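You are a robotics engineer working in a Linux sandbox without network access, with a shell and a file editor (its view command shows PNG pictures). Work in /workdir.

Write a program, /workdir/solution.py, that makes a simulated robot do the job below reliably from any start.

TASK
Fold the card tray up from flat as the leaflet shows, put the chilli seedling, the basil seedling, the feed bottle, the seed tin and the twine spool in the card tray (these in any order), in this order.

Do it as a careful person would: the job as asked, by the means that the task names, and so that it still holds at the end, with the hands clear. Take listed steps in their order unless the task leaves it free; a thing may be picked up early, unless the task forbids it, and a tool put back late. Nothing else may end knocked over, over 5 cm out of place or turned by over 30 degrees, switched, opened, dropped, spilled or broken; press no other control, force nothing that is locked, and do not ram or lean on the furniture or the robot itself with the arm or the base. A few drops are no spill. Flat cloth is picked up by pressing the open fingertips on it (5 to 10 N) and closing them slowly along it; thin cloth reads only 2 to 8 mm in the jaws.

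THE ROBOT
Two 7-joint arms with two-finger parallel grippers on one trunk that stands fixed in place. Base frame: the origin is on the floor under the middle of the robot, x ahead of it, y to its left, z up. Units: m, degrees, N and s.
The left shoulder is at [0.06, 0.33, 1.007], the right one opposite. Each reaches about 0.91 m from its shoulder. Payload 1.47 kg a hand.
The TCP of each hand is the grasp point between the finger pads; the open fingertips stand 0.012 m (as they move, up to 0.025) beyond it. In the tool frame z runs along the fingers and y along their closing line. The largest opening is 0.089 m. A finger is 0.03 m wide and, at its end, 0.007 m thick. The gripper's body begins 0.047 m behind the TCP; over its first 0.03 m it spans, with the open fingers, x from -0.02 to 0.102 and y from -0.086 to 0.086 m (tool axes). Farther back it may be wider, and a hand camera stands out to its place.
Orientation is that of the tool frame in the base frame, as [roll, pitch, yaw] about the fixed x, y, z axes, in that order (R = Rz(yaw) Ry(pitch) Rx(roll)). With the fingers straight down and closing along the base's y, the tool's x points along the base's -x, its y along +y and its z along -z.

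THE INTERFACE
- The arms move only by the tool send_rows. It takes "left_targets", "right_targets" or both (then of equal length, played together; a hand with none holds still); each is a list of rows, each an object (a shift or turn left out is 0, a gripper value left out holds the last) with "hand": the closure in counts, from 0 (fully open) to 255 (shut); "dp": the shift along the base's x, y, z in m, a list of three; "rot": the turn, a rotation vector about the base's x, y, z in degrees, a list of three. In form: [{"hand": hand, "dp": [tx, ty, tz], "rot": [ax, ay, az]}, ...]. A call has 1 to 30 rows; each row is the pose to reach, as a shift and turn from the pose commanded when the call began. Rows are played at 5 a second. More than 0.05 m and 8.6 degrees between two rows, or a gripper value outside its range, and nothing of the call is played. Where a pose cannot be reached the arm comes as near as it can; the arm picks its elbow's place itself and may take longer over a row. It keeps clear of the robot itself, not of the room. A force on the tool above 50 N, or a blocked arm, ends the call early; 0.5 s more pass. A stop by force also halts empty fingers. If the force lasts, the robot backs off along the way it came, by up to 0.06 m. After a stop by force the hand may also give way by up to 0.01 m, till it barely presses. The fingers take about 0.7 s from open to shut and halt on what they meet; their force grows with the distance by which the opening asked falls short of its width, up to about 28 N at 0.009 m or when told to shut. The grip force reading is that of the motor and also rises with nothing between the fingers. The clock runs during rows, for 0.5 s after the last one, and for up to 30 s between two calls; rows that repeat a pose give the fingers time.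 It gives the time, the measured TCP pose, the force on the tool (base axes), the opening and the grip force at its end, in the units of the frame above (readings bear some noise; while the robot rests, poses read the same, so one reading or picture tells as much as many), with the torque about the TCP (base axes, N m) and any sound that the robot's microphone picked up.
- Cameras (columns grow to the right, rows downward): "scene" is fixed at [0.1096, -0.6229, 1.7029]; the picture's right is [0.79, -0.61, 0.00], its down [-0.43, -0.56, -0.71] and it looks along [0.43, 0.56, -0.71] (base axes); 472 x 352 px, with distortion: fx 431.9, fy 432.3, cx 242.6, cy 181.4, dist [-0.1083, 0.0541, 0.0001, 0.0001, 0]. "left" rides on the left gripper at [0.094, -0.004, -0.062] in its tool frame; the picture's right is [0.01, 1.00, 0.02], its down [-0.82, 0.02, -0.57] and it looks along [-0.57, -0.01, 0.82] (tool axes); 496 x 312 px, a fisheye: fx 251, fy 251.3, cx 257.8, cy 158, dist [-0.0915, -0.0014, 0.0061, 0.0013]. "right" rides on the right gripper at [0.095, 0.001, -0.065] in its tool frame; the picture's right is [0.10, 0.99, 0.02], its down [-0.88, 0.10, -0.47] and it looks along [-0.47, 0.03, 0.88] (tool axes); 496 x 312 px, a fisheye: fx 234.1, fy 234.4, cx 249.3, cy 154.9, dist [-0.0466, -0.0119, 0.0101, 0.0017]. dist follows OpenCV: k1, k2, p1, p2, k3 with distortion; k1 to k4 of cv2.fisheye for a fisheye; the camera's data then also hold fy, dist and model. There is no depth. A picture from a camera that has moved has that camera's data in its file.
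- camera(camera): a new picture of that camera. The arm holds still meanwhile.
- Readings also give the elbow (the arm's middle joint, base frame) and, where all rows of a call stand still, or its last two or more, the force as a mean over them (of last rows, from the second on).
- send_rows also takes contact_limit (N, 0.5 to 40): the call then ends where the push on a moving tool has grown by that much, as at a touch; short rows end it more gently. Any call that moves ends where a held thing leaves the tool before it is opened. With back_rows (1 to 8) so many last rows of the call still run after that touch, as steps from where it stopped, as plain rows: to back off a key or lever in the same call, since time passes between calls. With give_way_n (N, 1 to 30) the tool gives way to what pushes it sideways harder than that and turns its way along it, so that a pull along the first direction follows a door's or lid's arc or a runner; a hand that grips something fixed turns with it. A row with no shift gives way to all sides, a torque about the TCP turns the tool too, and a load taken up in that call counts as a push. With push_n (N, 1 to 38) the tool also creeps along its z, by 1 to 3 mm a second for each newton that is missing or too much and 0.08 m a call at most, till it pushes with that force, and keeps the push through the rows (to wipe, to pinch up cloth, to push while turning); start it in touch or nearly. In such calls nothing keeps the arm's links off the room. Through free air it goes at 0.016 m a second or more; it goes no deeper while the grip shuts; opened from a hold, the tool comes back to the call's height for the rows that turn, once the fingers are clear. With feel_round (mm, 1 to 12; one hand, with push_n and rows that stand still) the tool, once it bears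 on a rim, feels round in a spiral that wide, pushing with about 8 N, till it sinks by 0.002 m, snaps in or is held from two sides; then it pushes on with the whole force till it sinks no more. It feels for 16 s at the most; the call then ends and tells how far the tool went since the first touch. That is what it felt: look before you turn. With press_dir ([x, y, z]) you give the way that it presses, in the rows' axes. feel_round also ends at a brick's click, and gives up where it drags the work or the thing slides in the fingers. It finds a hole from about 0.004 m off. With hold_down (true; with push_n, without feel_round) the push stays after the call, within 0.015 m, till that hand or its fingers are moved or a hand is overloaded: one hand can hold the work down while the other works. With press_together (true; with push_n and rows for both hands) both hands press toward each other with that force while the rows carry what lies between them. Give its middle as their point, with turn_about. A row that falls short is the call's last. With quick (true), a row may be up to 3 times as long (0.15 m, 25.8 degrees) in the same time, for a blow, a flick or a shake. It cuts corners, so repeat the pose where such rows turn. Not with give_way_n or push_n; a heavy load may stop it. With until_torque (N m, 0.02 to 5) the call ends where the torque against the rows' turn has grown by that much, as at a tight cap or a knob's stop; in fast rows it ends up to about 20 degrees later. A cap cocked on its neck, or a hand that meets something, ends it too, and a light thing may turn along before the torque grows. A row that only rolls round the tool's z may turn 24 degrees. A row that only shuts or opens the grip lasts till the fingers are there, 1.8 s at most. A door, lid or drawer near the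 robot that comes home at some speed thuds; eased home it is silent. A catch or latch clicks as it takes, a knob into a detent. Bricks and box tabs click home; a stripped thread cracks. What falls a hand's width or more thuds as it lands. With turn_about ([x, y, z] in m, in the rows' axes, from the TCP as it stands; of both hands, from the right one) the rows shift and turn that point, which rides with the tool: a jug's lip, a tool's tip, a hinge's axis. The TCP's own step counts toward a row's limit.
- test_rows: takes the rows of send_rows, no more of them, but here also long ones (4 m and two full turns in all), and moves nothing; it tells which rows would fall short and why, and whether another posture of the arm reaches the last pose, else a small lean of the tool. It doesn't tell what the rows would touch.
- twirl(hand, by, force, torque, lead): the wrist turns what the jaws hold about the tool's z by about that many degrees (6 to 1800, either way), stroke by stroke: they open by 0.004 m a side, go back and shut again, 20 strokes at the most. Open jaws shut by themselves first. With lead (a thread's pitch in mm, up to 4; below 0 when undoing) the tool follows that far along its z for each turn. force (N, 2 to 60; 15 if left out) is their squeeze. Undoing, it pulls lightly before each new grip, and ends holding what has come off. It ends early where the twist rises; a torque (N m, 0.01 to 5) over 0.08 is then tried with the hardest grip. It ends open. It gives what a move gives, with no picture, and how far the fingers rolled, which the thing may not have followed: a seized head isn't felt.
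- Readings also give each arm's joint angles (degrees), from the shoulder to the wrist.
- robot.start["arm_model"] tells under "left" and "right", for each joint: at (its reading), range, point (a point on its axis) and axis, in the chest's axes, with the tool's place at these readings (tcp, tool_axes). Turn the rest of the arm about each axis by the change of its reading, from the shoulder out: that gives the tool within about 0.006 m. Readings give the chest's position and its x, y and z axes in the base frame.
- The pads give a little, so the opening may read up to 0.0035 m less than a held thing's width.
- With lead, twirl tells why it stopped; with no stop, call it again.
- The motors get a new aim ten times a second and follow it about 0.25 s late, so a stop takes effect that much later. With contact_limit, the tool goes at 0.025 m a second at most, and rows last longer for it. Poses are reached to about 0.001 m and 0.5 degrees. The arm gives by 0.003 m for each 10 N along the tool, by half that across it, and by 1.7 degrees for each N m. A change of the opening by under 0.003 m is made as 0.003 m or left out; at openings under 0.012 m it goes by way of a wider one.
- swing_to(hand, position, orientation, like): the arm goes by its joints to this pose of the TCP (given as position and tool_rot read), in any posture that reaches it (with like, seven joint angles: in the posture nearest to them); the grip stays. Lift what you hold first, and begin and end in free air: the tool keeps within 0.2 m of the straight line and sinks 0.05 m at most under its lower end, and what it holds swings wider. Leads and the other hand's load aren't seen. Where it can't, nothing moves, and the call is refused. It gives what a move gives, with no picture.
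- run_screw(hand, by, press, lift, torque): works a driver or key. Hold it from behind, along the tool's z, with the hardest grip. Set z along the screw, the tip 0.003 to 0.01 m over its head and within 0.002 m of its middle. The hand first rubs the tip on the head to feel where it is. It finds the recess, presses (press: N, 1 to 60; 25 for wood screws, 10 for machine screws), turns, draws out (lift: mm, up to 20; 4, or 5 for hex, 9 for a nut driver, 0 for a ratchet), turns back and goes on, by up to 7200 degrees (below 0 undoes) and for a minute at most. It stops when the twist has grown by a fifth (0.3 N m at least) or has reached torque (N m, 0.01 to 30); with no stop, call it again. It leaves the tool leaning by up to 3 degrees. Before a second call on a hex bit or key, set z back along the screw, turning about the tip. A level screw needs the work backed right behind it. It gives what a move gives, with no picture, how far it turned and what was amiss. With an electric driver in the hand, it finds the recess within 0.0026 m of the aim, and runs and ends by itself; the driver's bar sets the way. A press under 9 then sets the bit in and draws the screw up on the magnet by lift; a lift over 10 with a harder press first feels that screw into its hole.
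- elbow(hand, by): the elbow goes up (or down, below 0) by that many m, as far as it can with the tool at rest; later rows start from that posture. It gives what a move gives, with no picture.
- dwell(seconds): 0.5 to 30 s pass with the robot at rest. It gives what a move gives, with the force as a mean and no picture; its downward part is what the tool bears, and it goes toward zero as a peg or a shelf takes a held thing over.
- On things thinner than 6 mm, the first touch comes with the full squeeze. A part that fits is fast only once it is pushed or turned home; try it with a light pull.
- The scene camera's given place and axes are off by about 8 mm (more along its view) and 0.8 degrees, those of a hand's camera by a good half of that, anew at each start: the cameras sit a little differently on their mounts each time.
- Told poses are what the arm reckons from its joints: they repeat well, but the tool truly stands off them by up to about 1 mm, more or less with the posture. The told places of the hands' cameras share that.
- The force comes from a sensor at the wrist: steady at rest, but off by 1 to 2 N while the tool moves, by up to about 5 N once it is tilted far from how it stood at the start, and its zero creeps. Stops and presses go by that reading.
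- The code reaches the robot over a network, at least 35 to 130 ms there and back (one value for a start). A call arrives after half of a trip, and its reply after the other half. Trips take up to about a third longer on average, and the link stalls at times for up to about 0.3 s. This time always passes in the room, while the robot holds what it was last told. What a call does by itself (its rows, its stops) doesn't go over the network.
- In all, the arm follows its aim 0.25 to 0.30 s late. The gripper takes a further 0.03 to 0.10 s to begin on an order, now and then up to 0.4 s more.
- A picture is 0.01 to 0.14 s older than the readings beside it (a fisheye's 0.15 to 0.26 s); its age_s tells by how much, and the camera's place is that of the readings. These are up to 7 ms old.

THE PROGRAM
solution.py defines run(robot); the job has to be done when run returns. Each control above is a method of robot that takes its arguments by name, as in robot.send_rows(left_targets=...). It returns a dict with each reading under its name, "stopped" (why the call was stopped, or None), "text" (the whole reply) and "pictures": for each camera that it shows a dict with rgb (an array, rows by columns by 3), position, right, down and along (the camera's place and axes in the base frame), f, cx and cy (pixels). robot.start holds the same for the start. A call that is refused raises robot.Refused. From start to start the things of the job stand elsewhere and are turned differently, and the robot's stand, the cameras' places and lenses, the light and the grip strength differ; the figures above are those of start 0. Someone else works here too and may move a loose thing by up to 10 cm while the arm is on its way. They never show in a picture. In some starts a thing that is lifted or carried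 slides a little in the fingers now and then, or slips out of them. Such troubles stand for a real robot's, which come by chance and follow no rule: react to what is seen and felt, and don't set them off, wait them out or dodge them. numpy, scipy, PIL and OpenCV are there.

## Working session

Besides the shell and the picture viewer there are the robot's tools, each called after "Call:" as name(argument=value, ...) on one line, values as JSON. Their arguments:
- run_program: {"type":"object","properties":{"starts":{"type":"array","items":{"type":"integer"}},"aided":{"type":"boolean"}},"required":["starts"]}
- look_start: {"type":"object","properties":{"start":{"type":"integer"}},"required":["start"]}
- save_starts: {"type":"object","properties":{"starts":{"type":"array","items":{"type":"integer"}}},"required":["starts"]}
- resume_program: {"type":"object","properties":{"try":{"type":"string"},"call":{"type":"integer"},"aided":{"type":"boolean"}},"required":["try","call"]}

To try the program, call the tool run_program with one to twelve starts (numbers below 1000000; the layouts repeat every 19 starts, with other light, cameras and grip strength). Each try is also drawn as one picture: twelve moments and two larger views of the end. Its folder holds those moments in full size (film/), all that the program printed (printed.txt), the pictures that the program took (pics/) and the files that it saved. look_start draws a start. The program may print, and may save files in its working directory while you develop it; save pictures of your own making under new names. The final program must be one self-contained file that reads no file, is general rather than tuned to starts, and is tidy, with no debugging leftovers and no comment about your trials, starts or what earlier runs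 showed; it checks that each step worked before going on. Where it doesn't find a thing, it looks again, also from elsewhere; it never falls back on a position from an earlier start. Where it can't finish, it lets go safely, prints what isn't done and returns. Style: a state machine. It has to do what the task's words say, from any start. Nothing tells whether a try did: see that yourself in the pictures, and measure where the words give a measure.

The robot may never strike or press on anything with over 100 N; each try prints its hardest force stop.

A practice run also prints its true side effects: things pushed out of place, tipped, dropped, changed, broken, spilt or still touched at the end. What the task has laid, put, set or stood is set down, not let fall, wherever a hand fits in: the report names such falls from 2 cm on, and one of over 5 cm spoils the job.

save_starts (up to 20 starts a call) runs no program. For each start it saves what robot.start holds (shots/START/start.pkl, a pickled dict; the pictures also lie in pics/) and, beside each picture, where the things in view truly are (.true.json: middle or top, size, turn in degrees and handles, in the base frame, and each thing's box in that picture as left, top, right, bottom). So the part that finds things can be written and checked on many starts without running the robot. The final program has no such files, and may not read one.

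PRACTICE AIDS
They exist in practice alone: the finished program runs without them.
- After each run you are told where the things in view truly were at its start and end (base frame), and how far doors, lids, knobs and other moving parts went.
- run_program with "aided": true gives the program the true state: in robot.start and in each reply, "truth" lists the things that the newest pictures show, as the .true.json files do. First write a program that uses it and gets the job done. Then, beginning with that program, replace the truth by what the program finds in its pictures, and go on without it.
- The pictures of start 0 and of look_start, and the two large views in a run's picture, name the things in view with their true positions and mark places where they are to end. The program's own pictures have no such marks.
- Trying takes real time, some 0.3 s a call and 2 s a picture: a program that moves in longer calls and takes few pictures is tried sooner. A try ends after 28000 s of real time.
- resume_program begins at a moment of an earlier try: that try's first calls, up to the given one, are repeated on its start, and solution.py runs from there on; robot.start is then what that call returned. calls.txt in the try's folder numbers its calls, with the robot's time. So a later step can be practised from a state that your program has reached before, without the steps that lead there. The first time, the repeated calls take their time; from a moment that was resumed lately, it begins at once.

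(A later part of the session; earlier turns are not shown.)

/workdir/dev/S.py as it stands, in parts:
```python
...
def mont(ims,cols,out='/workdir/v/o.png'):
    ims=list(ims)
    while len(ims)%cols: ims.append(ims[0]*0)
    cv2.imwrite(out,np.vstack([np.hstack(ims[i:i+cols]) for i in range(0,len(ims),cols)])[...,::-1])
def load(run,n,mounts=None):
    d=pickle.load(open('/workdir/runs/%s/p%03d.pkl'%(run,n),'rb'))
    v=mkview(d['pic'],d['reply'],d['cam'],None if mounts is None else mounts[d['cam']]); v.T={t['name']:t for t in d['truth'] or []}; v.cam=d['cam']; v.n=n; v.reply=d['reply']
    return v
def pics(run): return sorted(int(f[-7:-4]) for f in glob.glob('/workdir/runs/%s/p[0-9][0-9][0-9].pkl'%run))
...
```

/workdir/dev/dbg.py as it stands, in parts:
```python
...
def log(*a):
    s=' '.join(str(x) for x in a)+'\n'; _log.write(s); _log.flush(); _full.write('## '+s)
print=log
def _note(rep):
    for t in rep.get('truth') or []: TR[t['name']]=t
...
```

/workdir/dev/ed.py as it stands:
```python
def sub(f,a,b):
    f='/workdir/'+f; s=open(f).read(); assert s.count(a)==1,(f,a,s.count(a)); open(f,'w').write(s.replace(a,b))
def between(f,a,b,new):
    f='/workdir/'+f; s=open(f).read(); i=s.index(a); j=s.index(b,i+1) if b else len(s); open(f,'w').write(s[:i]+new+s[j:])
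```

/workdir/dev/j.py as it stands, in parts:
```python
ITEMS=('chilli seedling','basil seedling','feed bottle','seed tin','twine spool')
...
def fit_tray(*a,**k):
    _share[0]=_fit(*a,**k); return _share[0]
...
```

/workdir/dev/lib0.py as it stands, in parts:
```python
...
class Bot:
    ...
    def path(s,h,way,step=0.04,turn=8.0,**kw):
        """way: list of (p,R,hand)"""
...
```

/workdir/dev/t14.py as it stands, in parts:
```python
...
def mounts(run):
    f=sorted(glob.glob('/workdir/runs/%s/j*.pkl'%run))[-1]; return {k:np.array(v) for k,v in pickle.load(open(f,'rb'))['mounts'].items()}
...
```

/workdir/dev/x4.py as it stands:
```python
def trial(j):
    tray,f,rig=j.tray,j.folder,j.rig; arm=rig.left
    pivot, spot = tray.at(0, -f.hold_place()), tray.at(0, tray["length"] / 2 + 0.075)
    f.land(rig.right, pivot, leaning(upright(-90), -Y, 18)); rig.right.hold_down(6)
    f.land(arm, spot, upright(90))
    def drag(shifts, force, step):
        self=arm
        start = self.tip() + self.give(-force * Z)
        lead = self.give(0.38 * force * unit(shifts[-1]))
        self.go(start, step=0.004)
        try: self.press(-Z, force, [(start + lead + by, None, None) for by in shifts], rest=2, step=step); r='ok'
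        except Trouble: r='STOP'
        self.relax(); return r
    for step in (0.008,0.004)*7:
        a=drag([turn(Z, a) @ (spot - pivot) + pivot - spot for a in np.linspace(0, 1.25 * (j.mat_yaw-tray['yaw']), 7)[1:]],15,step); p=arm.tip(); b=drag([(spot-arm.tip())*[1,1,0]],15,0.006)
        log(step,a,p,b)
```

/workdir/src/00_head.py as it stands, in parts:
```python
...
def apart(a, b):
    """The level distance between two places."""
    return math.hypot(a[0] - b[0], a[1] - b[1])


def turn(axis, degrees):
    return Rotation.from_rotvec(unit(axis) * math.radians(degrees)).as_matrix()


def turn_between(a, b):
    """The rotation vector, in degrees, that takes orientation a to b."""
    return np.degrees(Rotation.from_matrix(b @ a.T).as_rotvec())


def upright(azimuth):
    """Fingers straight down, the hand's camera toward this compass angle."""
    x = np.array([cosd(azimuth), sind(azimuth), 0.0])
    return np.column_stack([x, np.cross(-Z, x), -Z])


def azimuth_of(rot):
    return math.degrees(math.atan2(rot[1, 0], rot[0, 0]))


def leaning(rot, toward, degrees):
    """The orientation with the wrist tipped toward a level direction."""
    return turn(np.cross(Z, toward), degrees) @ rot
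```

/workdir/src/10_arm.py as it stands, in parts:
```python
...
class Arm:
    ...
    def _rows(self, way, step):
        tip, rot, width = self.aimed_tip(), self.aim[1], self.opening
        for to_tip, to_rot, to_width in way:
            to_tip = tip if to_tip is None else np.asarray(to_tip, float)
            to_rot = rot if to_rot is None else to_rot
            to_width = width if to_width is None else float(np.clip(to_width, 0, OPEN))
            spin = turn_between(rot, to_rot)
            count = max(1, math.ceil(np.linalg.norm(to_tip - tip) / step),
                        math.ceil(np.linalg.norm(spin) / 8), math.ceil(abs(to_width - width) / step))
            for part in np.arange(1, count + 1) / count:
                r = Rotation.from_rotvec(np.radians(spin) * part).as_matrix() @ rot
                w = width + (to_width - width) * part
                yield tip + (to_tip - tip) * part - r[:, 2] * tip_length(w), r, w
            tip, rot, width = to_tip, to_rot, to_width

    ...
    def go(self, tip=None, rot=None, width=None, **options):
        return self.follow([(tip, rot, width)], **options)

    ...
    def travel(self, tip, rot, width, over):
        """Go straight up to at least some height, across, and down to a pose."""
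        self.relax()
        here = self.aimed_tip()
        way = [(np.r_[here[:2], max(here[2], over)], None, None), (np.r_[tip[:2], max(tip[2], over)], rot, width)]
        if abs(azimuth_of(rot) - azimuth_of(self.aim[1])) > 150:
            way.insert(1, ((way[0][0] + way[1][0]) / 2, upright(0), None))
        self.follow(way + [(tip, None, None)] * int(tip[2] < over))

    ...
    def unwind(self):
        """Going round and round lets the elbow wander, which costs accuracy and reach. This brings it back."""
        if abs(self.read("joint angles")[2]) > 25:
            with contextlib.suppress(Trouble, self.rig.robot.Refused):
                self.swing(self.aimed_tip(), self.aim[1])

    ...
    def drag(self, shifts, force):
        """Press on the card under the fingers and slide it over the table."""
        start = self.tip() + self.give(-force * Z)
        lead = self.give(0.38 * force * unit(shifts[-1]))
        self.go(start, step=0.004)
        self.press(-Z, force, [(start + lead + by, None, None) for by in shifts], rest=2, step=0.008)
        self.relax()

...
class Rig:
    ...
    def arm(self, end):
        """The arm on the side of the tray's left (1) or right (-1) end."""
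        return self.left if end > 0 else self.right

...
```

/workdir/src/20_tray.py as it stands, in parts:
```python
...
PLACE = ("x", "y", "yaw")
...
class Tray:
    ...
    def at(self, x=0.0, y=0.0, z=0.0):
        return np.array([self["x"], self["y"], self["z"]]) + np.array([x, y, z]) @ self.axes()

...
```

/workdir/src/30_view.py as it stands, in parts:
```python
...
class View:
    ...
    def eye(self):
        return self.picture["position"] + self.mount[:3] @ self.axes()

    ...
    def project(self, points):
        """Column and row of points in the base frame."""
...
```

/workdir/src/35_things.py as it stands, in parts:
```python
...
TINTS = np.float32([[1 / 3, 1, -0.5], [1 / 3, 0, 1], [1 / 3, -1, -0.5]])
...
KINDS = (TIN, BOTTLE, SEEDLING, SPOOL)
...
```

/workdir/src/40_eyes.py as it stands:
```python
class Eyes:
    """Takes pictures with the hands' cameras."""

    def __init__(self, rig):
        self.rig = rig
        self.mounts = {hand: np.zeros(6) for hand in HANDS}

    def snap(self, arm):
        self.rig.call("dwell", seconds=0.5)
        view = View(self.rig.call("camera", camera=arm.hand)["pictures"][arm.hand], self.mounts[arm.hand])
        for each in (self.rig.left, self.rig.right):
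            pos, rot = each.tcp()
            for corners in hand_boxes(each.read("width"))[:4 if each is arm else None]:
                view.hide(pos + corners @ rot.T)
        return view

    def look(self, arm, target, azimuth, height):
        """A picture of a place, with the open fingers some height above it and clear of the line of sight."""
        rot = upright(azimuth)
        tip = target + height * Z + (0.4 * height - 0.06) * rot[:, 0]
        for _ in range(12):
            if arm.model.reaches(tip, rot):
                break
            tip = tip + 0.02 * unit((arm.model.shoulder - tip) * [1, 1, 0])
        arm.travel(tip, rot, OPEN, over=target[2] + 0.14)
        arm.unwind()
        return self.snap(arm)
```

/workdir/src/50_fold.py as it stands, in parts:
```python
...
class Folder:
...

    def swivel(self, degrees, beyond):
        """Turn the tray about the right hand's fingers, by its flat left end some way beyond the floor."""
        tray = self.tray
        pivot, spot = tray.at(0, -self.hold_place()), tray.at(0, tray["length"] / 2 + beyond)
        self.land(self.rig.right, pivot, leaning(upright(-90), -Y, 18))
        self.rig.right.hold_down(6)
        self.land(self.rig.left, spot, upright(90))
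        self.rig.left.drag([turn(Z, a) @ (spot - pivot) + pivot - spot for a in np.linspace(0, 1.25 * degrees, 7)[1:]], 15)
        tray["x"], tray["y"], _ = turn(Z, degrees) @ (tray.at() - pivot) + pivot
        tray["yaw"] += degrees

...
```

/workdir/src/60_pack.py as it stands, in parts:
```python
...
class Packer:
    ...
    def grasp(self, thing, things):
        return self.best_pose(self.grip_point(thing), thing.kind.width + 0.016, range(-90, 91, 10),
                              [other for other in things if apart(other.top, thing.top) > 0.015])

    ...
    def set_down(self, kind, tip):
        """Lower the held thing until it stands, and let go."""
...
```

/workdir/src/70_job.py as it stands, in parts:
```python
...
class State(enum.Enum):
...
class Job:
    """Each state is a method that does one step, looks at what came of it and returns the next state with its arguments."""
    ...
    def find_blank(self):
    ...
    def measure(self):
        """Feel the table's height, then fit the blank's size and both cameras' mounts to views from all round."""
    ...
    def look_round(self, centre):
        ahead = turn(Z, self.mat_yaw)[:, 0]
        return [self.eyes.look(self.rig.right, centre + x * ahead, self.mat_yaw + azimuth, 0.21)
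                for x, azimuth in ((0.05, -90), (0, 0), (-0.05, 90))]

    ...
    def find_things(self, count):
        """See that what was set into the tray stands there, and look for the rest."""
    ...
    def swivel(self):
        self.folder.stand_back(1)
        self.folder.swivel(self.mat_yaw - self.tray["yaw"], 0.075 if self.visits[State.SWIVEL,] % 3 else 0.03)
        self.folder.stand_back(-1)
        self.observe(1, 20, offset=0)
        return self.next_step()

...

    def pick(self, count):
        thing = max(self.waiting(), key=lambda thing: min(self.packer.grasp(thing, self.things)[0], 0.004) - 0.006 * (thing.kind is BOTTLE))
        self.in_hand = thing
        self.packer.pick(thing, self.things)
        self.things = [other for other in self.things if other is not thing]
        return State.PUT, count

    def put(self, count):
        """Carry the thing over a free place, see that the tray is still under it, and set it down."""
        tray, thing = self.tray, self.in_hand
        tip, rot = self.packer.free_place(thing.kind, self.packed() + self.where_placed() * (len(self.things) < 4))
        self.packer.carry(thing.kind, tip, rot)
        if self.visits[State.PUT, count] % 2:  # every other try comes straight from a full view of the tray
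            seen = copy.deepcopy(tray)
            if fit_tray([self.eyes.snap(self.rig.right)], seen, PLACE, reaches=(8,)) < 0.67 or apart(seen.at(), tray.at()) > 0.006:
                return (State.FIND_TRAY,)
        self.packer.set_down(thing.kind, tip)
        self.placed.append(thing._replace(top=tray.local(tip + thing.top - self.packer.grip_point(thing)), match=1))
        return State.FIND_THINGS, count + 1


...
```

```bash
cd /workdir/dev && python3 - <<'E'
from ed import *
sub('src/50_fold.py','''    def swivel(self, degrees, beyond):
        """Turn the tray about the right hand's fingers, by its flat left end some way beyond the floor."""''','''    def swivel(self, degrees):
        """Turn the tray about the right hand's fingers, by its flat left end."""''')
sub('src/50_fold.py','''tray["length"] / 2 + beyond)''','''tray["length"] / 2 + 0.075)''')
sub('src/70_job.py',''', 0.075 if self.visits[State.SWIVEL,] % 3 else 0.03)''',''')''')
sub('src/10_arm.py','''for by in shifts], rest=2, step=0.008)''','''for by in shifts], rest=2, step=0.004)''')
sub('src/10_arm.py','''"""Press on the card under the fingers and slide it over the table."""''','''"""Press on the card under the fingers and slide it over the table, too slowly for the arm to chatter."""''')
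sub('src/10_arm.py','''            spin = turn_between(rot, to_rot)
            count = max(1, math.ceil(np.linalg.norm(to_tip - tip) / step),
                        math.ceil(np.linalg.norm(spin) / 8), math.ceil(abs(to_width - width) / step))
            for part in np.arange(1, count + 1) / count:
                r = Rotation.from_rotvec(np.radians(spin) * part).as_matrix() @ rot
''','''            spin = azimuth_of(to_rot) - azimuth_of(rot)  # always by the front: the wrist's stop lies behind
            tilt = turn_between(rot, turn(Z, -spin) @ to_rot)
            count = max(1, math.ceil(np.linalg.norm(to_tip - tip) / step),
                        math.ceil(np.linalg.norm(tilt + spin * Z) / 8), math.ceil(abs(to_width - width) / step))
            for part in np.arange(1, count + 1) / count:
                r = turn(Z, spin * part) @ Rotation.from_rotvec(np.radians(tilt) * part).as_matrix() @ rot
''')
sub('src/10_arm.py','''        if abs(azimuth_of(rot) - azimuth_of(self.aim[1])) > 150:
            way.insert(1, ((way[0][0] + way[1][0]) / 2, upright(0), None))
''','')
E
cd .. && python3 - <<'E'
import sys; sys.path.insert(0,'dev')
from t14 import *
run='062_start684003'; M=mounts(run); P=[n for n in pics(run) if n>591]; print(P[:20])
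a=[load(run,n,M) for n in P[:6]]; b=[load(run,n,M) for n in [n for n in P if n>651][:6]]
ims=[]
for u,v in zip(a,b):
    print((u.eye()-v.eye())*1e3)
    d=(v.logs-u.logs); d-=np.median(d[v.clear>0],axis=0); d=d@TINTS
    c=np.sqrt(((d/[0.3,0.2,0.15])**2).sum(2))
    ims.append(np.vstack([v.rgb.astype('u1'),np.dstack([(c.clip(0,2)*127).astype('u1')]*3)]))
mont([ims[1]]+ims[3:],4)
E
```

```text
[594, 597, 600, 603, 606, 609, 612, 636, 640, 650, 654, 658, 661, 664, 667, 670, 673, 676, 679, 682]
[-0.1158  0.2718 -0.2451]
[-0.1159 -0.2968  0.5475]
[0.4137 0.6209 0.9484]
[-0.303  -1.0021  0.8696]
[ 0.3325 -0.3154  1.2933]
[-0.3875  0.2189  0.5526]
```

View /workdir/v/o.png

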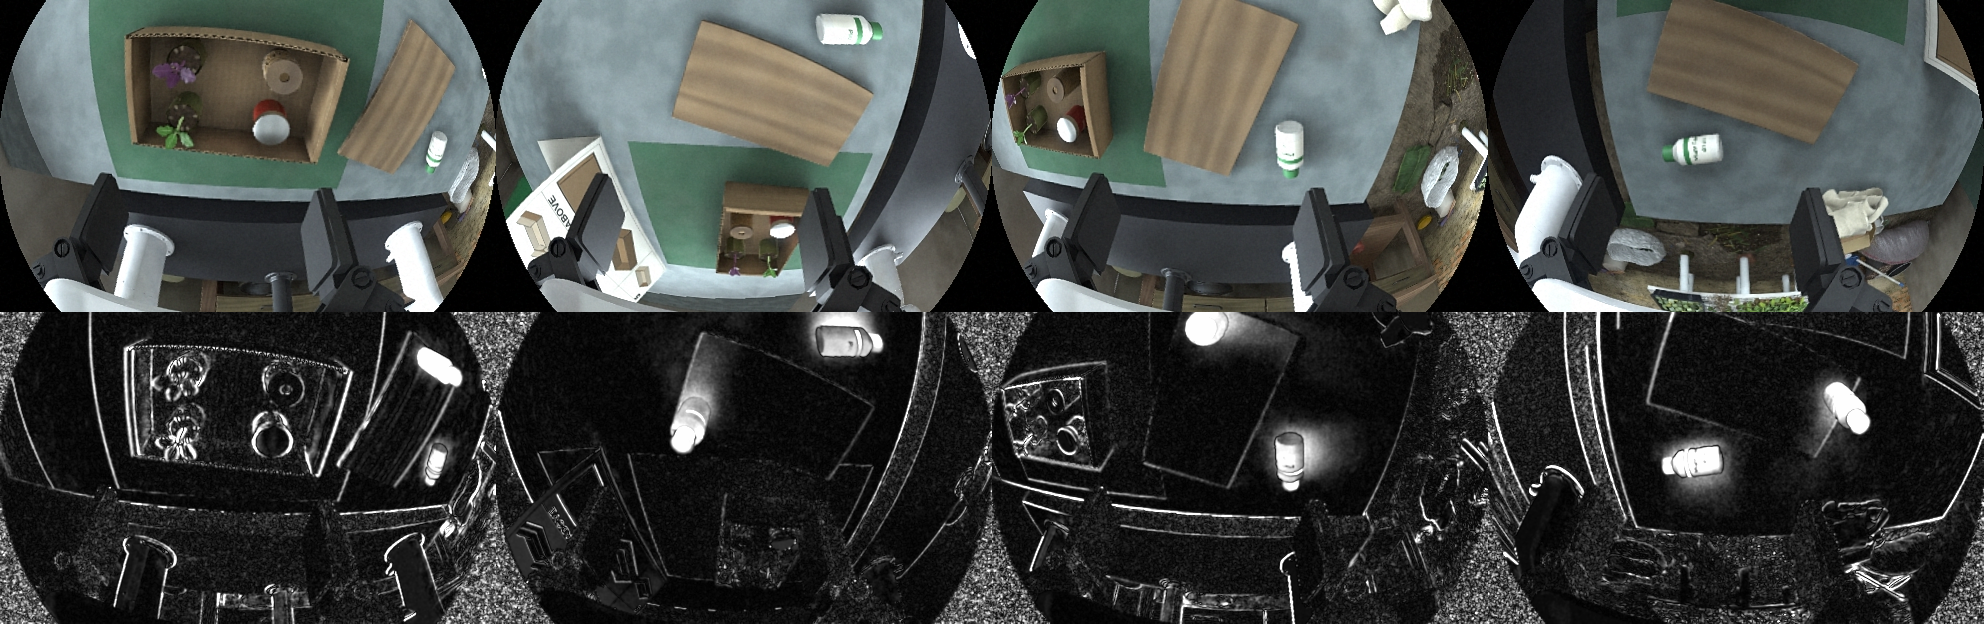

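```bash
cd /workdir/dev && python3 - <<'E'
from ed import *
between('src/40_eyes.py','    def look(self','        rot = upright(azimuth)','''    def look(self, arm, target, azimuth, height):
        self.point(arm, target, azimuth, height)
        return self.snap(arm)

    @staticmethod
    def point(arm, target, azimuth, height):
        """Aim a camera at a place, with the open fingers some height above it and clear of the line of sight."""
''')
sub('src/40_eyes.py','''        arm.unwind()
        return self.snap(arm)
''','''        arm.unwind()
''')
sub('src/70_job.py','''        self.in_hand = thing
        self.packer.pick(''','''        self.in_hand = thing
        self.watch_tray()
        self.packer.pick(''')
sub('src/70_job.py','''    def pick(self, count):''','''    def watch_tray(self):
        self.eyes.point(self.rig.left, self.tray.at(0, 0.24), self.tray["yaw"] + 90, 0.26)

    def pick(self, count):''')
between('src/70_job.py','        if self.visits[State.PUT, count] % 2:','        self.packer.set_down(thing.kind, tip)','''        if self.visits[State.PUT, count] % 2:  # every other try comes straight from a full view of the tray
            self.watch_tray()
            seen = copy.deepcopy(tray)
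            if fit_tray([self.eyes.snap(self.rig.left)], seen, PLACE, reaches=(5,)) < 0.7 or apart(seen.at(), tray.at()) > 0.008:
                return (State.FIND_TRAY,)
''')
E
cd .. && cat src/40_eyes.py | tail -20; tail -22 src/70_job.py; cat > dev/x5.py <<'E'
def run(robot):
  try:
    _note(robot.start); j=Job(robot); j.visits[State.FIND_BLANK,]=1
    j.find_blank(); j.measure(); j.find_things(None); P=j.packer; arm=j.rig.right
    rng=np.random.default_rng(int(abs(j.tray['x'])*1e6)); ahead, left, _ = turn(Z, j.mat_yaw).T
    beside=j.mat_edge+0.18*ahead-0.28*left; rec=[]
    spots=[beside+0.2*left-0.07*ahead,beside+0.2*left+0.06*ahead,beside+0.1*left,beside-0.07*ahead-0.03*left,beside+0.04*ahead-0.03*left]
    rest=list(j.things)
    before=NC[0]-7
    for spot in spots:
        th=max(rest,key=lambda t:min(P.grasp(t,rest)[0],0.002)+rng.random()*0.003)
        try: P.pick(th,rest)
        except Trouble as e: log(e); rest=[t for t in rest if t is not th]; continue
        rest=[t for t in rest if t is not th]
        rot=upright(rng.uniform(-90,90)); arm.go(spot+0.125*Z,leaning(rot,-rot[:,0],12)); arm.go(spot+0.075*Z,leaning(rot,-rot[:,0],-20 if 0 else 70)); arm.carrying=False; arm.go(width=0.07)
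        n0=NC[0]; j.look_round(beside)
        names=[n for n in ITEMS if th.kind.name in n]; name=min(names,key=lambda n:apart(TR[n]['centre'],spot)); log(name,TR[name])
        n1=NC[0]; c=np.r_[TR[name]['centre'][:2],j.tray['z']]; j.look_round(c)
        rec.append(dict(kind=KINDS.index(th.kind),top=th.top,radius=th.radius,name=name,before=before,after=n0,close=n1,truth=TR[name],z=j.tray['z'],beside=beside)); before=n0
        pickle.dump(rec,open('rec.pkl','wb'))
  except Exception: log(traceback.format_exc())
E
dev/mk dev/j.py dev/x5.py
```

```text
                view.hide(pos + corners @ rot.T)
        return view

    def look(self, arm, target, azimuth, height):
        self.point(arm, target, azimuth, height)
        return self.snap(arm)

    @staticmethod
    def point(arm, target, azimuth, height):
        """Aim a camera at a place, with the open fingers some height above it and clear of the line of sight."""
        rot = upright(azimuth)
        tip = target + height * Z + (0.4 * height - 0.06) * rot[:, 0]
        for _ in range(12):
            if arm.model.reaches(tip, rot):
                break
            tip = tip + 0.02 * unit((arm.model.shoulder - tip) * [1, 1, 0])
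        arm.travel(tip, rot, OPEN, over=target[2] + 0.14)
        arm.unwind()


        self.watch_tray()
        self.packer.pick(thing, self.things)
        self.things = [other for other in self.things if other is not thing]
        return State.PUT, count

    def put(self, count):
        """Carry the thing over a free place, see that the tray is still under it, and set it down."""
        tray, thing = self.tray, self.in_hand
        tip, rot = self.packer.free_place(thing.kind, self.packed() + self.where_placed() * (len(self.things) < 4))
        self.packer.carry(thing.kind, tip, rot)
        if self.visits[State.PUT, count] % 2:  # every other try comes straight from a full view of the tray
            self.watch_tray()
            seen = copy.deepcopy(tray)
            if fit_tray([self.eyes.snap(self.rig.left)], seen, PLACE, reaches=(5,)) < 0.7 or apart(seen.at(), tray.at()) > 0.008:
                return (State.FIND_TRAY,)
        self.packer.set_down(thing.kind, tip)
        self.placed.append(thing._replace(top=tray.local(tip + thing.top - self.packer.grip_point(thing)), match=1))
        return State.FIND_THINGS, count + 1


def run(robot):
    Job(robot).run()
```

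Call:
run_program(starts=[3,7,12,16,2], aided=true)

```text
start 3: the program ran to its end; ended at 190 s after 118 calls; force stops 0; side effects: order seed is still touched; order basil was dropped, not set down; basil seedling was let fall 6 cm into its place; picture: runs/066_start3/film.png
truly, at the start (base frame, m): card tray middle [0.437, 0.192, 0.748], turned -134.0 degrees; chilli seedling middle [0.375, -0.056, 0.795], turned -22.0 degrees; card tray inside top [0.44, 0.189, 0.749], turned -134.0 degrees; basil seedling middle [0.385, -0.135, 0.795], turned -145.0 degrees; feed bottle middle [0.53, -0.12, 0.793], turned -110.0 degrees; seed tin middle [0.439, -0.091, 0.776], turned -68.0 degrees; twine spool middle [0.454, -0.157, 0.78], turned 176.0 degrees; card tray back wall middle [0.503, 0.128, 0.748], turned to 0.0 degrees (shut 90.0, open 0.0); card tray front wall middle [0.371, 0.256, 0.748], turned to 0.0 degrees (shut 90.0, open 0.0); card tray right outer wall middle [0.34, 0.093, 0.748], turned to 0.0 degrees (shut 90.0, open 0.0); parts board middle [0.431, -0.117, 0.75], turned -108.0 degrees; card tray right back ear middle [0.406, 0.03, 0.748], turned to 0.0 degrees (shut 90.0, open 0.0); card tray right front ear middle [0.276, 0.156, 0.748], turned to 0.0 degrees (shut 90.0, open 0.0); card tray right wall top middle [0.32, 0.071, 0.748], turned to 0.0 degrees (shut 90.0, open 0.0); card tray left outer wall middle [0.533, 0.291, 0.748], turned to 0.0 degrees (shut 90.0, open 0.0); card tray left back ear middle [0.598, 0.227, 0.748], turned to 0.0 degrees (shut 90.0, open 0.0)
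truly, at the end (base frame, m): card tray middle [0.437, 0.192, 0.748], turned -134.0 degrees; chilli seedling middle [0.375, -0.056, 0.795], turned -22.0 degrees; card tray inside top [0.439, 0.19, 0.749], turned -134.0 degrees; basil seedling middle [0.319, 0.066, 0.769], turned 44.0 degrees; feed bottle middle [0.53, -0.12, 0.793], turned -110.0 degrees; seed tin middle [0.502, 0.066, 0.829], turned -118.0 degrees; twine spool middle [0.454, -0.157, 0.78], turned 176.0 degrees; card tray back wall middle [0.503, 0.128, 0.748], turned to 0.0 degrees (shut 90.0, open 0.0); card tray right back ear middle [0.405, 0.03, 0.748], turned to 0.0 degrees (shut 90.0, open 0.0); card tray right outer wall middle [0.34, 0.094, 0.748], turned to -0.0 degrees (shut 90.0, open 0.0); card tray left back ear middle [0.598, 0.227, 0.748], turned to 0.0 degrees (shut 90.0, open 0.0); card tray right wall top middle [0.319, 0.072, 0.748], turned to 0.6 degrees (shut 90.0, open 0.0); card tray right inner wall middle [0.299, 0.051, 0.749], turned to 0.5 degrees (shut 90.0, open 0.0); card tray left outer wall middle [0.533, 0.291, 0.748], turned to 0.1 degrees (shut 90.0, open 0.0); card tray front wall middle [0.371, 0.257, 0.748], turned to 0.1 degrees (shut 90.0, open 0.0); parts board middle [0.431, -0.117, 0.75], turned -108.0 degrees
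truly, parts that move: card tray back wall turns from 90 (shut) to 0 (open) degrees: 0 at the start, 0 to 0 on the way, 0 at the end; card tray front wall turns from 90 (shut) to 0 (open) degrees: 0 at the start, 0 to 0.1 on the way, 0.1 at the end; card tray right outer wall turns from 90 (shut) to 0 (open) degrees: 0 at the start, 0 to 0 on the way, -0 at the end; card tray right back ear turns from 90 (shut) to 0 (open) degrees: 0 at the start, 0 to 0 on the way, 0 at the end; card tray right front ear turns from 90 (shut) to 0 (open) degrees: 0 at the start, 0 to 0.1 on the way, 0.1 at the end; card tray right wall top turns from 90 (shut) to 0 (open) degrees: 0 at the start, 0 to 0.6 on the way, 0.6 at the end; card tray left outer wall turns from 90 (shut) to 0 (open) degrees: 0 at the start, 0 to 0.1 on the way, 0.1 at the end; card tray left back ear turns from 90 (shut) to 0 (open) degrees: 0 at the start, 0 to 0 on the way, 0 at the end

start 7: the program ran to its end; ended at 148 s after 88 calls; force stops 0; side effects: order chilli was dropped, not set down; chilli seedling was let fall 7 cm into its place; picture: runs/066_start7/film.png
truly, at the start (base frame, m): card tray middle [0.442, 0.23, 0.747], turned -88.0 degrees; chilli seedling middle [0.377, -0.113, 0.79], turned 167.0 degrees; card tray inside top [0.446, 0.23, 0.749], turned -88.0 degrees; basil seedling middle [0.391, -0.175, 0.79], turned 105.0 degrees; feed bottle middle [0.537, -0.118, 0.793], turned -117.0 degrees; seed tin middle [0.449, -0.099, 0.775], turned 19.0 degrees; twine spool middle [0.484, -0.169, 0.777], turned 66.0 degrees; parts board middle [0.448, -0.139, 0.75], turned -94.0 degrees; card tray back wall middle [0.537, 0.232, 0.747], turned to 0.0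 degrees (shut 90.0, open 0.0); card tray left outer wall middle [0.438, 0.373, 0.747], turned to 0.0 degrees (shut 90.0, open 0.0); card tray front wall middle [0.347, 0.227, 0.747], turned to 0.0 degrees (shut 90.0, open 0.0); card tray left back ear middle [0.532, 0.374, 0.747], turned to 0.0 degrees (shut 90.0, open 0.0); card tray left wall top middle [0.437, 0.405, 0.747], turned to 0.0 degrees (shut 90.0, open 0.0); card tray left front ear middle [0.344, 0.369, 0.747], turned to 0.0 degrees (shut 90.0, open 0.0); card tray right outer wall middle [0.446, 0.086, 0.747], turned to 0.0 degrees (shut 90.0, open 0.0); card tray right inner wall middle [0.448, 0.024, 0.747], turned to 0.0 degrees (shut 90.0, open 0.0)
truly, at the end (base frame, m): card tray middle [0.442, 0.23, 0.747], turned -88.0 degrees; chilli seedling middle [0.374, 0.029, 0.763], turned -5.0 degrees; card tray inside top [0.446, 0.23, 0.749], turned -88.0 degrees; basil seedling middle [0.391, -0.175, 0.79], turned 105.0 degrees; feed bottle middle [0.537, -0.118, 0.793], turned -117.0 degrees; seed tin middle [0.449, -0.1, 0.775], turned 20.0 degrees; twine spool middle [0.484, -0.169, 0.777], turned 66.0 degrees; card tray left inner wall middle [0.437, 0.435, 0.747], turned to 0.0 degrees (shut 90.0, open 0.0); parts board middle [0.448, -0.139, 0.75], turned -94.0 degrees; card tray left wall top middle [0.437, 0.405, 0.747], turned to 0.0 degrees (shut 90.0, open 0.0); card tray left outer wall middle [0.438, 0.373, 0.747], turned to 0.0 degrees (shut 90.0, open 0.0); card tray left front ear middle [0.345, 0.369, 0.747], turned to 0.0 degrees (shut 90.0, open 0.0); card tray left back ear middle [0.532, 0.374, 0.747], turned to 0.0 degrees (shut 90.0, open 0.0); card tray right inner wall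 middle [0.448, 0.024, 0.747], turned to 0.0 degrees (shut 90.0, open 0.0); card tray right wall top middle [0.447, 0.055, 0.747], turned to -0.0 degrees (shut 90.0, open 0.0); card tray right outer wall middle [0.446, 0.086, 0.747], turned to -0.0 degrees (shut 90.0, open 0.0)
truly, parts that move: card tray back wall turns from 90 (shut) to 0 (open) degrees: 0 at the start, 0 to 0 on the way, 0 at the end; card tray left outer wall turns from 90 (shut) to 0 (open) degrees: 0 at the start, 0 to 0 on the way, 0 at the end; card tray front wall turns from 90 (shut) to 0 (open) degrees: 0 at the start, 0 to 0 on the way, 0 at the end; card tray left back ear turns from 90 (shut) to 0 (open) degrees: 0 at the start, 0 to 0 on the way, 0 at the end; card tray left wall top turns from 90 (shut) to 0 (open) degrees: 0 at the start, 0 to 0 on the way, 0 at the end; card tray left front ear turns from 90 (shut) to 0 (open) degrees: 0 at the start, 0 to 0 on the way, 0 at the end; card tray right outer wall turns from 90 (shut) to 0 (open) degrees: 0 at the start, 0 to 0 on the way, -0 at the end; card tray right inner wall turns from 90 (shut) to 0 (open) degrees: 0 at the start, 0 to 0 on the way, 0 at the end

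start 12: the program ran to its end; ended at 417 s after 279 calls; force stops 0; side effects: order chilli was dropped, not set down; order feed was dropped, not set down; chilli seedling was let fall 6 cm into its place; basil seedling was let fall 5 cm into its place; feed bottle was let fall 6 cm into its place; seed tin was let fall 4 cm into its place; picture: runs/066_start12/film.png
truly, at the start (base frame, m): card tray middle [0.4, 0.183, 0.737], turned -86.0 degrees; chilli seedling middle [0.399, -0.122, 0.781], turned -23.0 degrees; card tray inside top [0.404, 0.183, 0.738], turned -86.0 degrees; basil seedling middle [0.451, -0.193, 0.781], turned -72.0 degrees; feed bottle middle [0.555, -0.071, 0.784], turned 19.0 degrees; seed tin middle [0.484, -0.112, 0.763], turned 102.0 degrees; twine spool middle [0.531, -0.174, 0.767], turned 93.0 degrees; parts board middle [0.487, -0.138, 0.74], turned -77.0 degrees; seed cloth middle [0.702, -0.318, 0.76], its own corners [[0.602, -0.309, 0.749], [0.679, -0.33, 0.736], [0.796, -0.326, 0.736], [0.691, -0.279, 0.774]], 14% lying open; card tray right inner wall middle [0.413, -0.022, 0.737], turned to 0.0 degrees (shut 90.0, open 0.0); card tray right back ear middle [0.499, 0.045, 0.737], turned to 0.0 degrees (shut 90.0, open 0.0); card tray right wall top middle [0.411, 0.007, 0.737], turned to 0.0 degrees (shut 90.0, open 0.0); card tray back wall middle [0.491, 0.189, 0.737], turned to 0.0 degrees (shut 90.0, open 0.0); card tray right outer wall middle [0.409, 0.038, 0.737], turned to 0.0 degrees (shut 90.0, open 0.0); card tray front wall middle [0.309, 0.177, 0.737], turned to 0.0 degrees (shut 90.0, open 0.0); card tray left outer wall middle [0.391, 0.329, 0.737], turned to 0.0 degrees (shut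 90.0, open 0.0)
truly, at the end (base frame, m): card tray middle [0.4, 0.183, 0.737], turned -86.0 degrees; chilli seedling middle [0.37, 0.042, 0.756], turned -36.0 degrees; card tray inside top [0.404, 0.183, 0.739], turned -86.0 degrees; basil seedling middle [0.499, 0.053, 0.756], turned 85.0 degrees; feed bottle middle [0.497, -0.14, 0.761], turned -120.0 degrees; seed tin middle [0.415, -0.19, 0.762], turned 172.0 degrees; twine spool middle [0.464, -0.178, 0.767], turned 91.0 degrees; parts board middle [0.487, -0.138, 0.74], turned -77.0 degrees; card tray left inner wall middle [0.388, 0.389, 0.737], turned to -0.0 degrees (shut 90.0, open 0.0); card tray right inner wall middle [0.413, -0.022, 0.737], turned to -0.0 degrees (shut 90.0, open 0.0); card tray left wall top middle [0.389, 0.359, 0.737], turned to -0.0 degrees (shut 90.0, open 0.0); card tray right wall top middle [0.411, 0.007, 0.737], turned to -0.0 degrees (shut 90.0, open 0.0); card tray left outer wall middle [0.391, 0.329, 0.737], turned to -0.0 degrees (shut 90.0, open 0.0); card tray left back ear middle [0.481, 0.332, 0.737], turned to -0.0 degrees (shut 90.0, open 0.0); card tray right outer wall middle [0.409, 0.038, 0.737], turned to -0.0 degrees (shut 90.0, open 0.0); card tray right back ear middle [0.499, 0.045, 0.737], turned to -0.0 degrees (shut 90.0, open 0.0)
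truly, parts that move: card tray right inner wall turns from 90 (shut) to 0 (open) degrees: 0 at the start, 0 to 0 on the way, -0 at the end; card tray right back ear turns from 90 (shut) to 0 (open) degrees: 0 at the start, 0 to 0 on the way, -0 at the end; card tray right wall top turns from 90 (shut) to 0 (open) degrees: 0 at the start, 0 to 0 on the way, -0 at the end; card tray back wall turns from 90 (shut) to 0 (open) degrees: 0 at the start, -0.4 to 0 on the way, -0.4 at the end; card tray right outer wall turns from 90 (shut) to 0 (open) degrees: 0 at the start, 0 to 0 on the way, -0 at the end; card tray front wall turns from 90 (shut) to 0 (open) degrees: 0 at the start, 0 to 0.1 on the way, 0.1 at the end; card tray left outer wall turns from 90 (shut) to 0 (open) degrees: 0 at the start, 0 to 0 on the way, -0 at the end; card tray left back ear turns from 90 (shut) to 0 (open) degrees: 0 at the start, 0 to 0 on the way, -0 at the end

start 16: the program ran to its end; ended at 135 s after 78 calls; force stops 0; side effects: order twine was dropped, not set down; twine spool was let fall 6 cm into its place; picture: runs/066_start16/film.png
truly, at the start (base frame, m): card tray middle [0.466, 0.203, 0.731], turned -103.0 degrees; chilli seedling middle [0.361, -0.097, 0.773], turned -74.0 degrees; card tray inside top [0.47, 0.202, 0.733], turned -103.0 degrees; basil seedling middle [0.378, -0.192, 0.773], turned -31.0 degrees; feed bottle middle [0.517, -0.126, 0.775], turned -171.0 degrees; seed tin middle [0.433, -0.112, 0.757], turned -39.0 degrees; twine spool middle [0.466, -0.192, 0.762], turned 137.0 degrees; card tray front wall middle [0.376, 0.224, 0.731], turned to 0.0 degrees (shut 90.0, open 0.0); card tray right outer wall middle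 [0.437, 0.079, 0.731], turned to 0.0 degrees (shut 90.0, open 0.0); card tray right front ear middle [0.348, 0.102, 0.731], turned to 0.0 degrees (shut 90.0, open 0.0); card tray right wall top middle [0.43, 0.048, 0.731], turned to 0.0 degrees (shut 90.0, open 0.0); card tray back wall middle [0.557, 0.181, 0.731], turned to 0.0 degrees (shut 90.0, open 0.0); card tray right back ear middle [0.526, 0.06, 0.731], turned to 0.0 degrees (shut 90.0, open 0.0); card tray right inner wall middle [0.423, 0.018, 0.731], turned to 0.0 degrees (shut 90.0, open 0.0); parts board middle [0.432, -0.151, 0.734], turned -98.0 degrees; card tray left outer wall middle [0.495, 0.327, 0.731], turned to 0.0 degrees (shut 90.0, open 0.0)
truly, at the end (base frame, m): card tray middle [0.466, 0.203, 0.732], turned -103.0 degrees; chilli seedling middle [0.361, -0.096, 0.773], turned -75.0 degrees; card tray inside top [0.47, 0.202, 0.733], turned -103.0 degrees; basil seedling middle [0.378, -0.192, 0.773], turned -31.0 degrees; feed bottle middle [0.517, -0.126, 0.775], turned -171.0 degrees; seed tin middle [0.433, -0.112, 0.757], turned -39.0 degrees; twine spool middle [0.396, 0.033, 0.751], turned 155.0 degrees; parts board middle [0.432, -0.151, 0.734], turned -98.0 degrees; card tray left inner wall middle [0.51, 0.387, 0.732], turned to 0.0 degrees (shut 90.0, open 0.0); card tray left front ear middle [0.406, 0.345, 0.732], turned to 0.0 degrees (shut 90.0, open 0.0); card tray left wall top middle [0.503, 0.357, 0.732], turned to 0.0 degrees (shut 90.0, open 0.0); card tray left outer wall middle [0.496, 0.327, 0.732], turned to 0.1 degrees (shut 90.0, open 0.0); card tray right inner wall middle [0.423, 0.018, 0.732], turned to -0.0 degrees (shut 90.0, open 0.0); card tray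 right wall top middle [0.43, 0.048, 0.732], turned to 0.0 degrees (shut 90.0, open 0.0); card tray right back ear middle [0.526, 0.06, 0.732], turned to -0.0 degrees (shut 90.0, open 0.0); card tray left back ear middle [0.584, 0.303, 0.732], turned to 0.0 degrees (shut 90.0, open 0.0)
truly, parts that move: card tray front wall turns from 90 (shut) to 0 (open) degrees: 0 at the start, 0 to 0 on the way, 0 at the end; card tray right outer wall turns from 90 (shut) to 0 (open) degrees: 0 at the start, 0 to 0 on the way, -0 at the end; card tray right front ear turns from 90 (shut) to 0 (open) degrees: 0 at the start, 0 to 0 on the way, -0 at the end; card tray right wall top turns from 90 (shut) to 0 (open) degrees: 0 at the start, 0 to 0 on the way, 0 at the end; card tray back wall turns from 90 (shut) to 0 (open) degrees: 0 at the start, 0 to 0 on the way, 0 at the end; card tray right back ear turns from 90 (shut) to 0 (open) degrees: 0 at the start, 0 to 0 on the way, -0 at the end; card tray right inner wall turns from 90 (shut) to 0 (open) degrees: 0 at the start, 0 to 0 on the way, -0 at the end; card tray left outer wall turns from 90 (shut) to 0 (open) degrees: 0 at the start, 0 to 0.1 on the way, 0.1 at the end

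start 2: the program ran to its end; ended at 446 s after 292 calls; force stops 0; side effects: order chilli was dropped, not set down; order feed was dropped, not set down; order seed was dropped, not set down; order twine was dropped, not set down; chilli seedling was let fall 5 cm into its place; feed bottle was let fall 6 cm into its place; picture: runs/066_start2/film.png
truly, at the start (base frame, m): card tray middle [0.44, 0.212, 0.735], turned -54.0 degrees; chilli seedling middle [0.353, -0.123, 0.778], turned -8.0 degrees; card tray inside top [0.444, 0.214, 0.736], turned -54.0 degrees; basil seedling middle [0.399, -0.187, 0.778], turned -19.0 degrees; feed bottle middle [0.503, -0.124, 0.777], turned 19.0 degrees; seed tin middle [0.438, -0.13, 0.761], turned -41.0 degrees; twine spool middle [0.485, -0.197, 0.765], turned -76.0 degrees; parts board middle [0.432, -0.153, 0.737], turned -93.0 degrees; card tray right front ear middle [0.443, 0.047, 0.735], turned to 0.0 degrees (shut 90.0, open 0.0); card tray front wall middle [0.363, 0.155, 0.735], turned to 0.0 degrees (shut 90.0, open 0.0); card tray back wall middle [0.518, 0.268, 0.735], turned to 0.0 degrees (shut 90.0, open 0.0); card tray right outer wall middle [0.521, 0.1, 0.735], turned to 0.0 degrees (shut 90.0, open 0.0); card tray right inner wall middle [0.558, 0.049, 0.735], turned to 0.0 degrees (shut 90.0, open 0.0); card tray left outer wall middle [0.36, 0.323, 0.735], turned to 0.0 degrees (shut 90.0, open 0.0); card tray right wall top middle [0.54, 0.074, 0.735], turned to 0.0 degrees (shut 90.0, open 0.0); card tray left front ear middle [0.285, 0.265, 0.735], turned to 0.0 degrees (shut 90.0, open 0.0)
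truly, at the end (base frame, m): card tray middle [0.44, 0.212, 0.735], turned -54.0 degrees; chilli seedling middle [0.346, -0.14, 0.759], turned -134.0 degrees; card tray inside top [0.444, 0.214, 0.736], turned -54.0 degrees; basil seedling middle [0.284, 0.066, 0.75], turned -151.0 degrees; feed bottle middle [0.484, 0.042, 0.752], turned 122.0 degrees; seed tin middle [0.469, -0.057, 0.753], turned -64.0 degrees; twine spool middle [0.482, -0.291, 0.752], turned 178.0 degrees; parts board middle [0.432, -0.153, 0.737], turned -93.0 degrees; card tray left back ear middle [0.438, 0.376, 0.735], turned to 0.0 degrees (shut 90.0, open 0.0); card tray left inner wall middle [0.323, 0.374, 0.735], turned to 0.0 degrees (shut 90.0, open 0.0); card tray left wall top middle [0.341, 0.349, 0.735], turned to 0.0 degrees (shut 90.0, open 0.0); card tray left outer wall middle [0.36, 0.323, 0.735], turned to 0.0 degrees (shut 90.0, open 0.0); card tray right front ear middle [0.443, 0.047, 0.735], turned to -0.0 degrees (shut 90.0, open 0.0); seed cloth middle [0.627, -0.365, 0.758], its own corners [[0.529, -0.341, 0.747], [0.602, -0.373, 0.734], [0.719, -0.387, 0.734], [0.622, -0.325, 0.771]], 14% lying open; card tray right inner wall middle [0.558, 0.049, 0.735], turned to 0.1 degrees (shut 90.0, open 0.0); card tray back wall middle [0.518, 0.268, 0.735], turned to 0.0 degrees (shut 90.0, open 0.0)
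truly, parts that move: card tray right front ear turns from 90 (shut) to 0 (open) degrees: 0 at the start, 0 to 0 on the way, -0 at the end; card tray front wall turns from 90 (shut) to 0 (open) degrees: 0 at the start, 0 to 0.1 on the way, 0.1 at the end; card tray back wall turns from 90 (shut) to 0 (open) degrees: 0 at the start, 0 to 0 on the way, 0 at the end; card tray right outer wall turns from 90 (shut) to 0 (open) degrees: 0 at the start, 0 to 0 on the way, -0 at the end; card tray right inner wall turns from 90 (shut) to 0 (open) degrees: 0 at the start, 0 to 0.1 on the way, 0.1 at the end; card tray left outer wall turns from 90 (shut) to 0 (open) degrees: 0 at the start, 0 to 0 on the way, 0 at the end; card tray right wall top turns from 90 (shut) to 0 (open) degrees: 0 at the start, 0 to 0.3 on the way, 0.3 at the end; card tray left front ear turns from 90 (shut) to 0 (open) degrees: 0 at the start, 0 to 0 on the way, 0 at the end
```

```bash
cd /workdir && cut -c1-420 runs/066_start3/log.txt | tail -8; cat > dev/t31.py <<'E'
from t14 import *
def cases(pat='066'):
    for d in sorted(glob.glob('/workdir/runs/%s_*'%pat)):
        run=d.split('/')[-1]; M=mounts(run); P=pics(run)
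        for r in pickle.load(open(d+'/rec.pkl','rb')):
            for k in('before','after','close'): r[k]=[load(run,n,M) for n in [n for n in P if n>r[k]][:3]]
            r['kind']=KINDS[r['kind']]; r['run']=run; yield r
def crop(v,c,im=None,k=2,R=45):
    p=v.project(np.array(c)); im=cv2.resize(v.rgb.astype('u1'),None,fx=k,fy=k,interpolation=cv2.INTER_CUBIC) if im is None else im
    return cv2.getRectSubPix(im,(2*R*k,2*R*k),(float(round(p[0]*k))+.5,float(round(p[1]*k))+.5))
if __name__=='__main__':
    C=sorted(cases(),key=lambda r:r['name']); mont([crop(v,r['truth']['centre']) for r in C for v in r['close'][:2]],10)
E
python3 dev/t31.py
```

```text
                                                                                      ~~~~~~^^^^^^^^^^^^^^^^^^^^^^^^^^^^^^^^^^^^^^^^^^^^^^^^^^^^^^
  File "solution.py", line 211, in go
    return self.follow([(tip, rot, width)], **options)
           ~~~~~~~~~~~^^^^^^^^^^^^^^^^^^^^^^^^^^^^^^^^
  File "solution.py", line 190, in follow
    raise Trouble(f"the {self.hand} arm does not reach far enough")
<run_path>.Trouble: the right arm does not reach far enough
Traceback (most recent call last):
  File "/workdir/dev/t31.py", line 12, in <module>
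    C=sorted(cases(),key=lambda r:r['name']); mont([crop(v,r['truth']['centre']) for r in C for v in r['close'][:2]],10)
  File "/workdir/dev/t31.py", line 5, in cases
    for r in pickle.load(open(d+'/rec.pkl','rb')):
                         ~~~~^^^^^^^^^^^^^^^^^^^
FileNotFoundError: [Errno 2] No such file or directory: '/workdir/runs/066_start16/rec.pkl'
```

View /workdir/v/o.png

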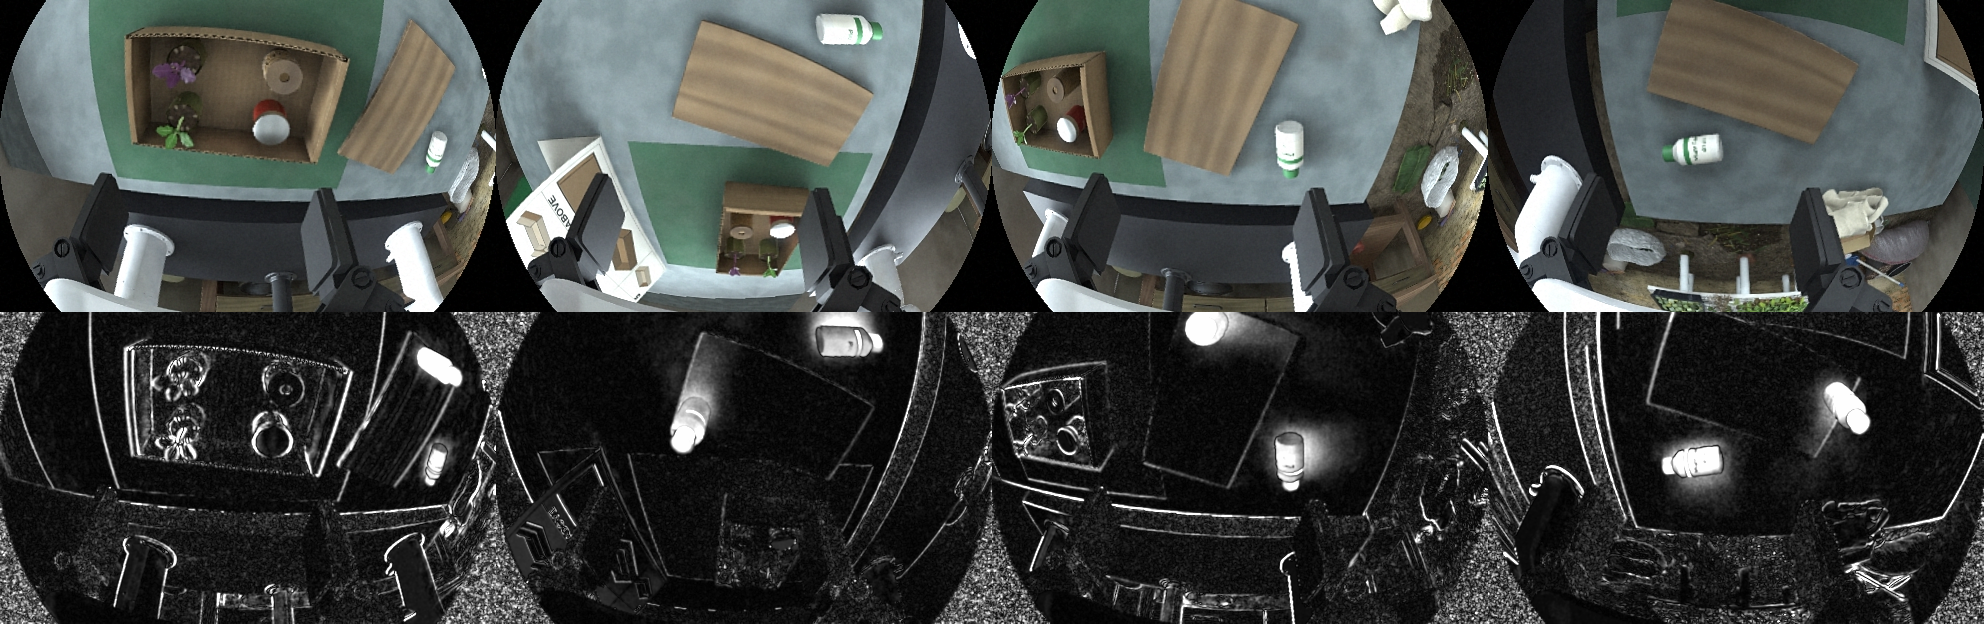

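```bash
cd /workdir && sed -i "s|        run=d.split('/')\[-1\]; M|        if not glob.glob(d+'/rec.pkl'): continue\n        run=d.split('/')[-1]; M|; s|r\['close'\]\[:2\]\],10|r['close'][:3]],9|" dev/t31.py && python3 dev/t31.py; grep -h "out of reach" runs/066*/log.txt | cut -c1-200; grep -h "'name'" runs/066_start2/log.txt | cut -c1-330
```

```text
  [78] right ['right hand out of reach, approached as far as the arm can: row 24 (row 24: joint 3, 5 at its end (1 is at the shoulder); short by 0.006 m and 5.0 degrees)']
  [291] right ['right hand out of reach, approached as far as the arm can: row 21 (row 21: joint 3, 5 at its end (1 is at the shoulder); short by 0.002 m and 5.0 degrees)']
  [118] right ['right hand out of reach, approached as far as the arm can: row 8 (row 8: the arm is stretched; short by 0.011 m and 9.0 degrees)']
  [88] right ['right hand out of reach, approached as far as the arm can: row 25 (row 25: joint 3, 5 at its end (1 is at the shoulder); short by 0.011 m and 8.0 degrees)']
basil seedling {'name': 'basil seedling', 'centre': [0.284, 0.066, 0.75], 'size': [0.035, 0.036, 0.074], 'yaw': -151.0, 'tilt': 90, 'foot_top_z': [0.73, 0.771]}
feed bottle {'name': 'feed bottle', 'centre': [0.484, 0.042, 0.752], 'size': [0.033, 0.033, 0.07], 'yaw': 122.0, 'tilt': 90, 'foot_top_z': [0.733, 0.772]}
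seed tin {'name': 'seed tin', 'centre': [0.469, -0.057, 0.753], 'size': [0.037, 0.037, 0.039], 'yaw': -64.0, 'tilt': 0, 'foot_top_z': [0.733, 0.772]}
chilli seedling {'name': 'chilli seedling', 'centre': [0.346, -0.14, 0.759], 'size': [0.035, 0.036, 0.074], 'yaw': -134.0, 'tilt': 90, 'foot_top_z': [0.738, 0.78]}
```

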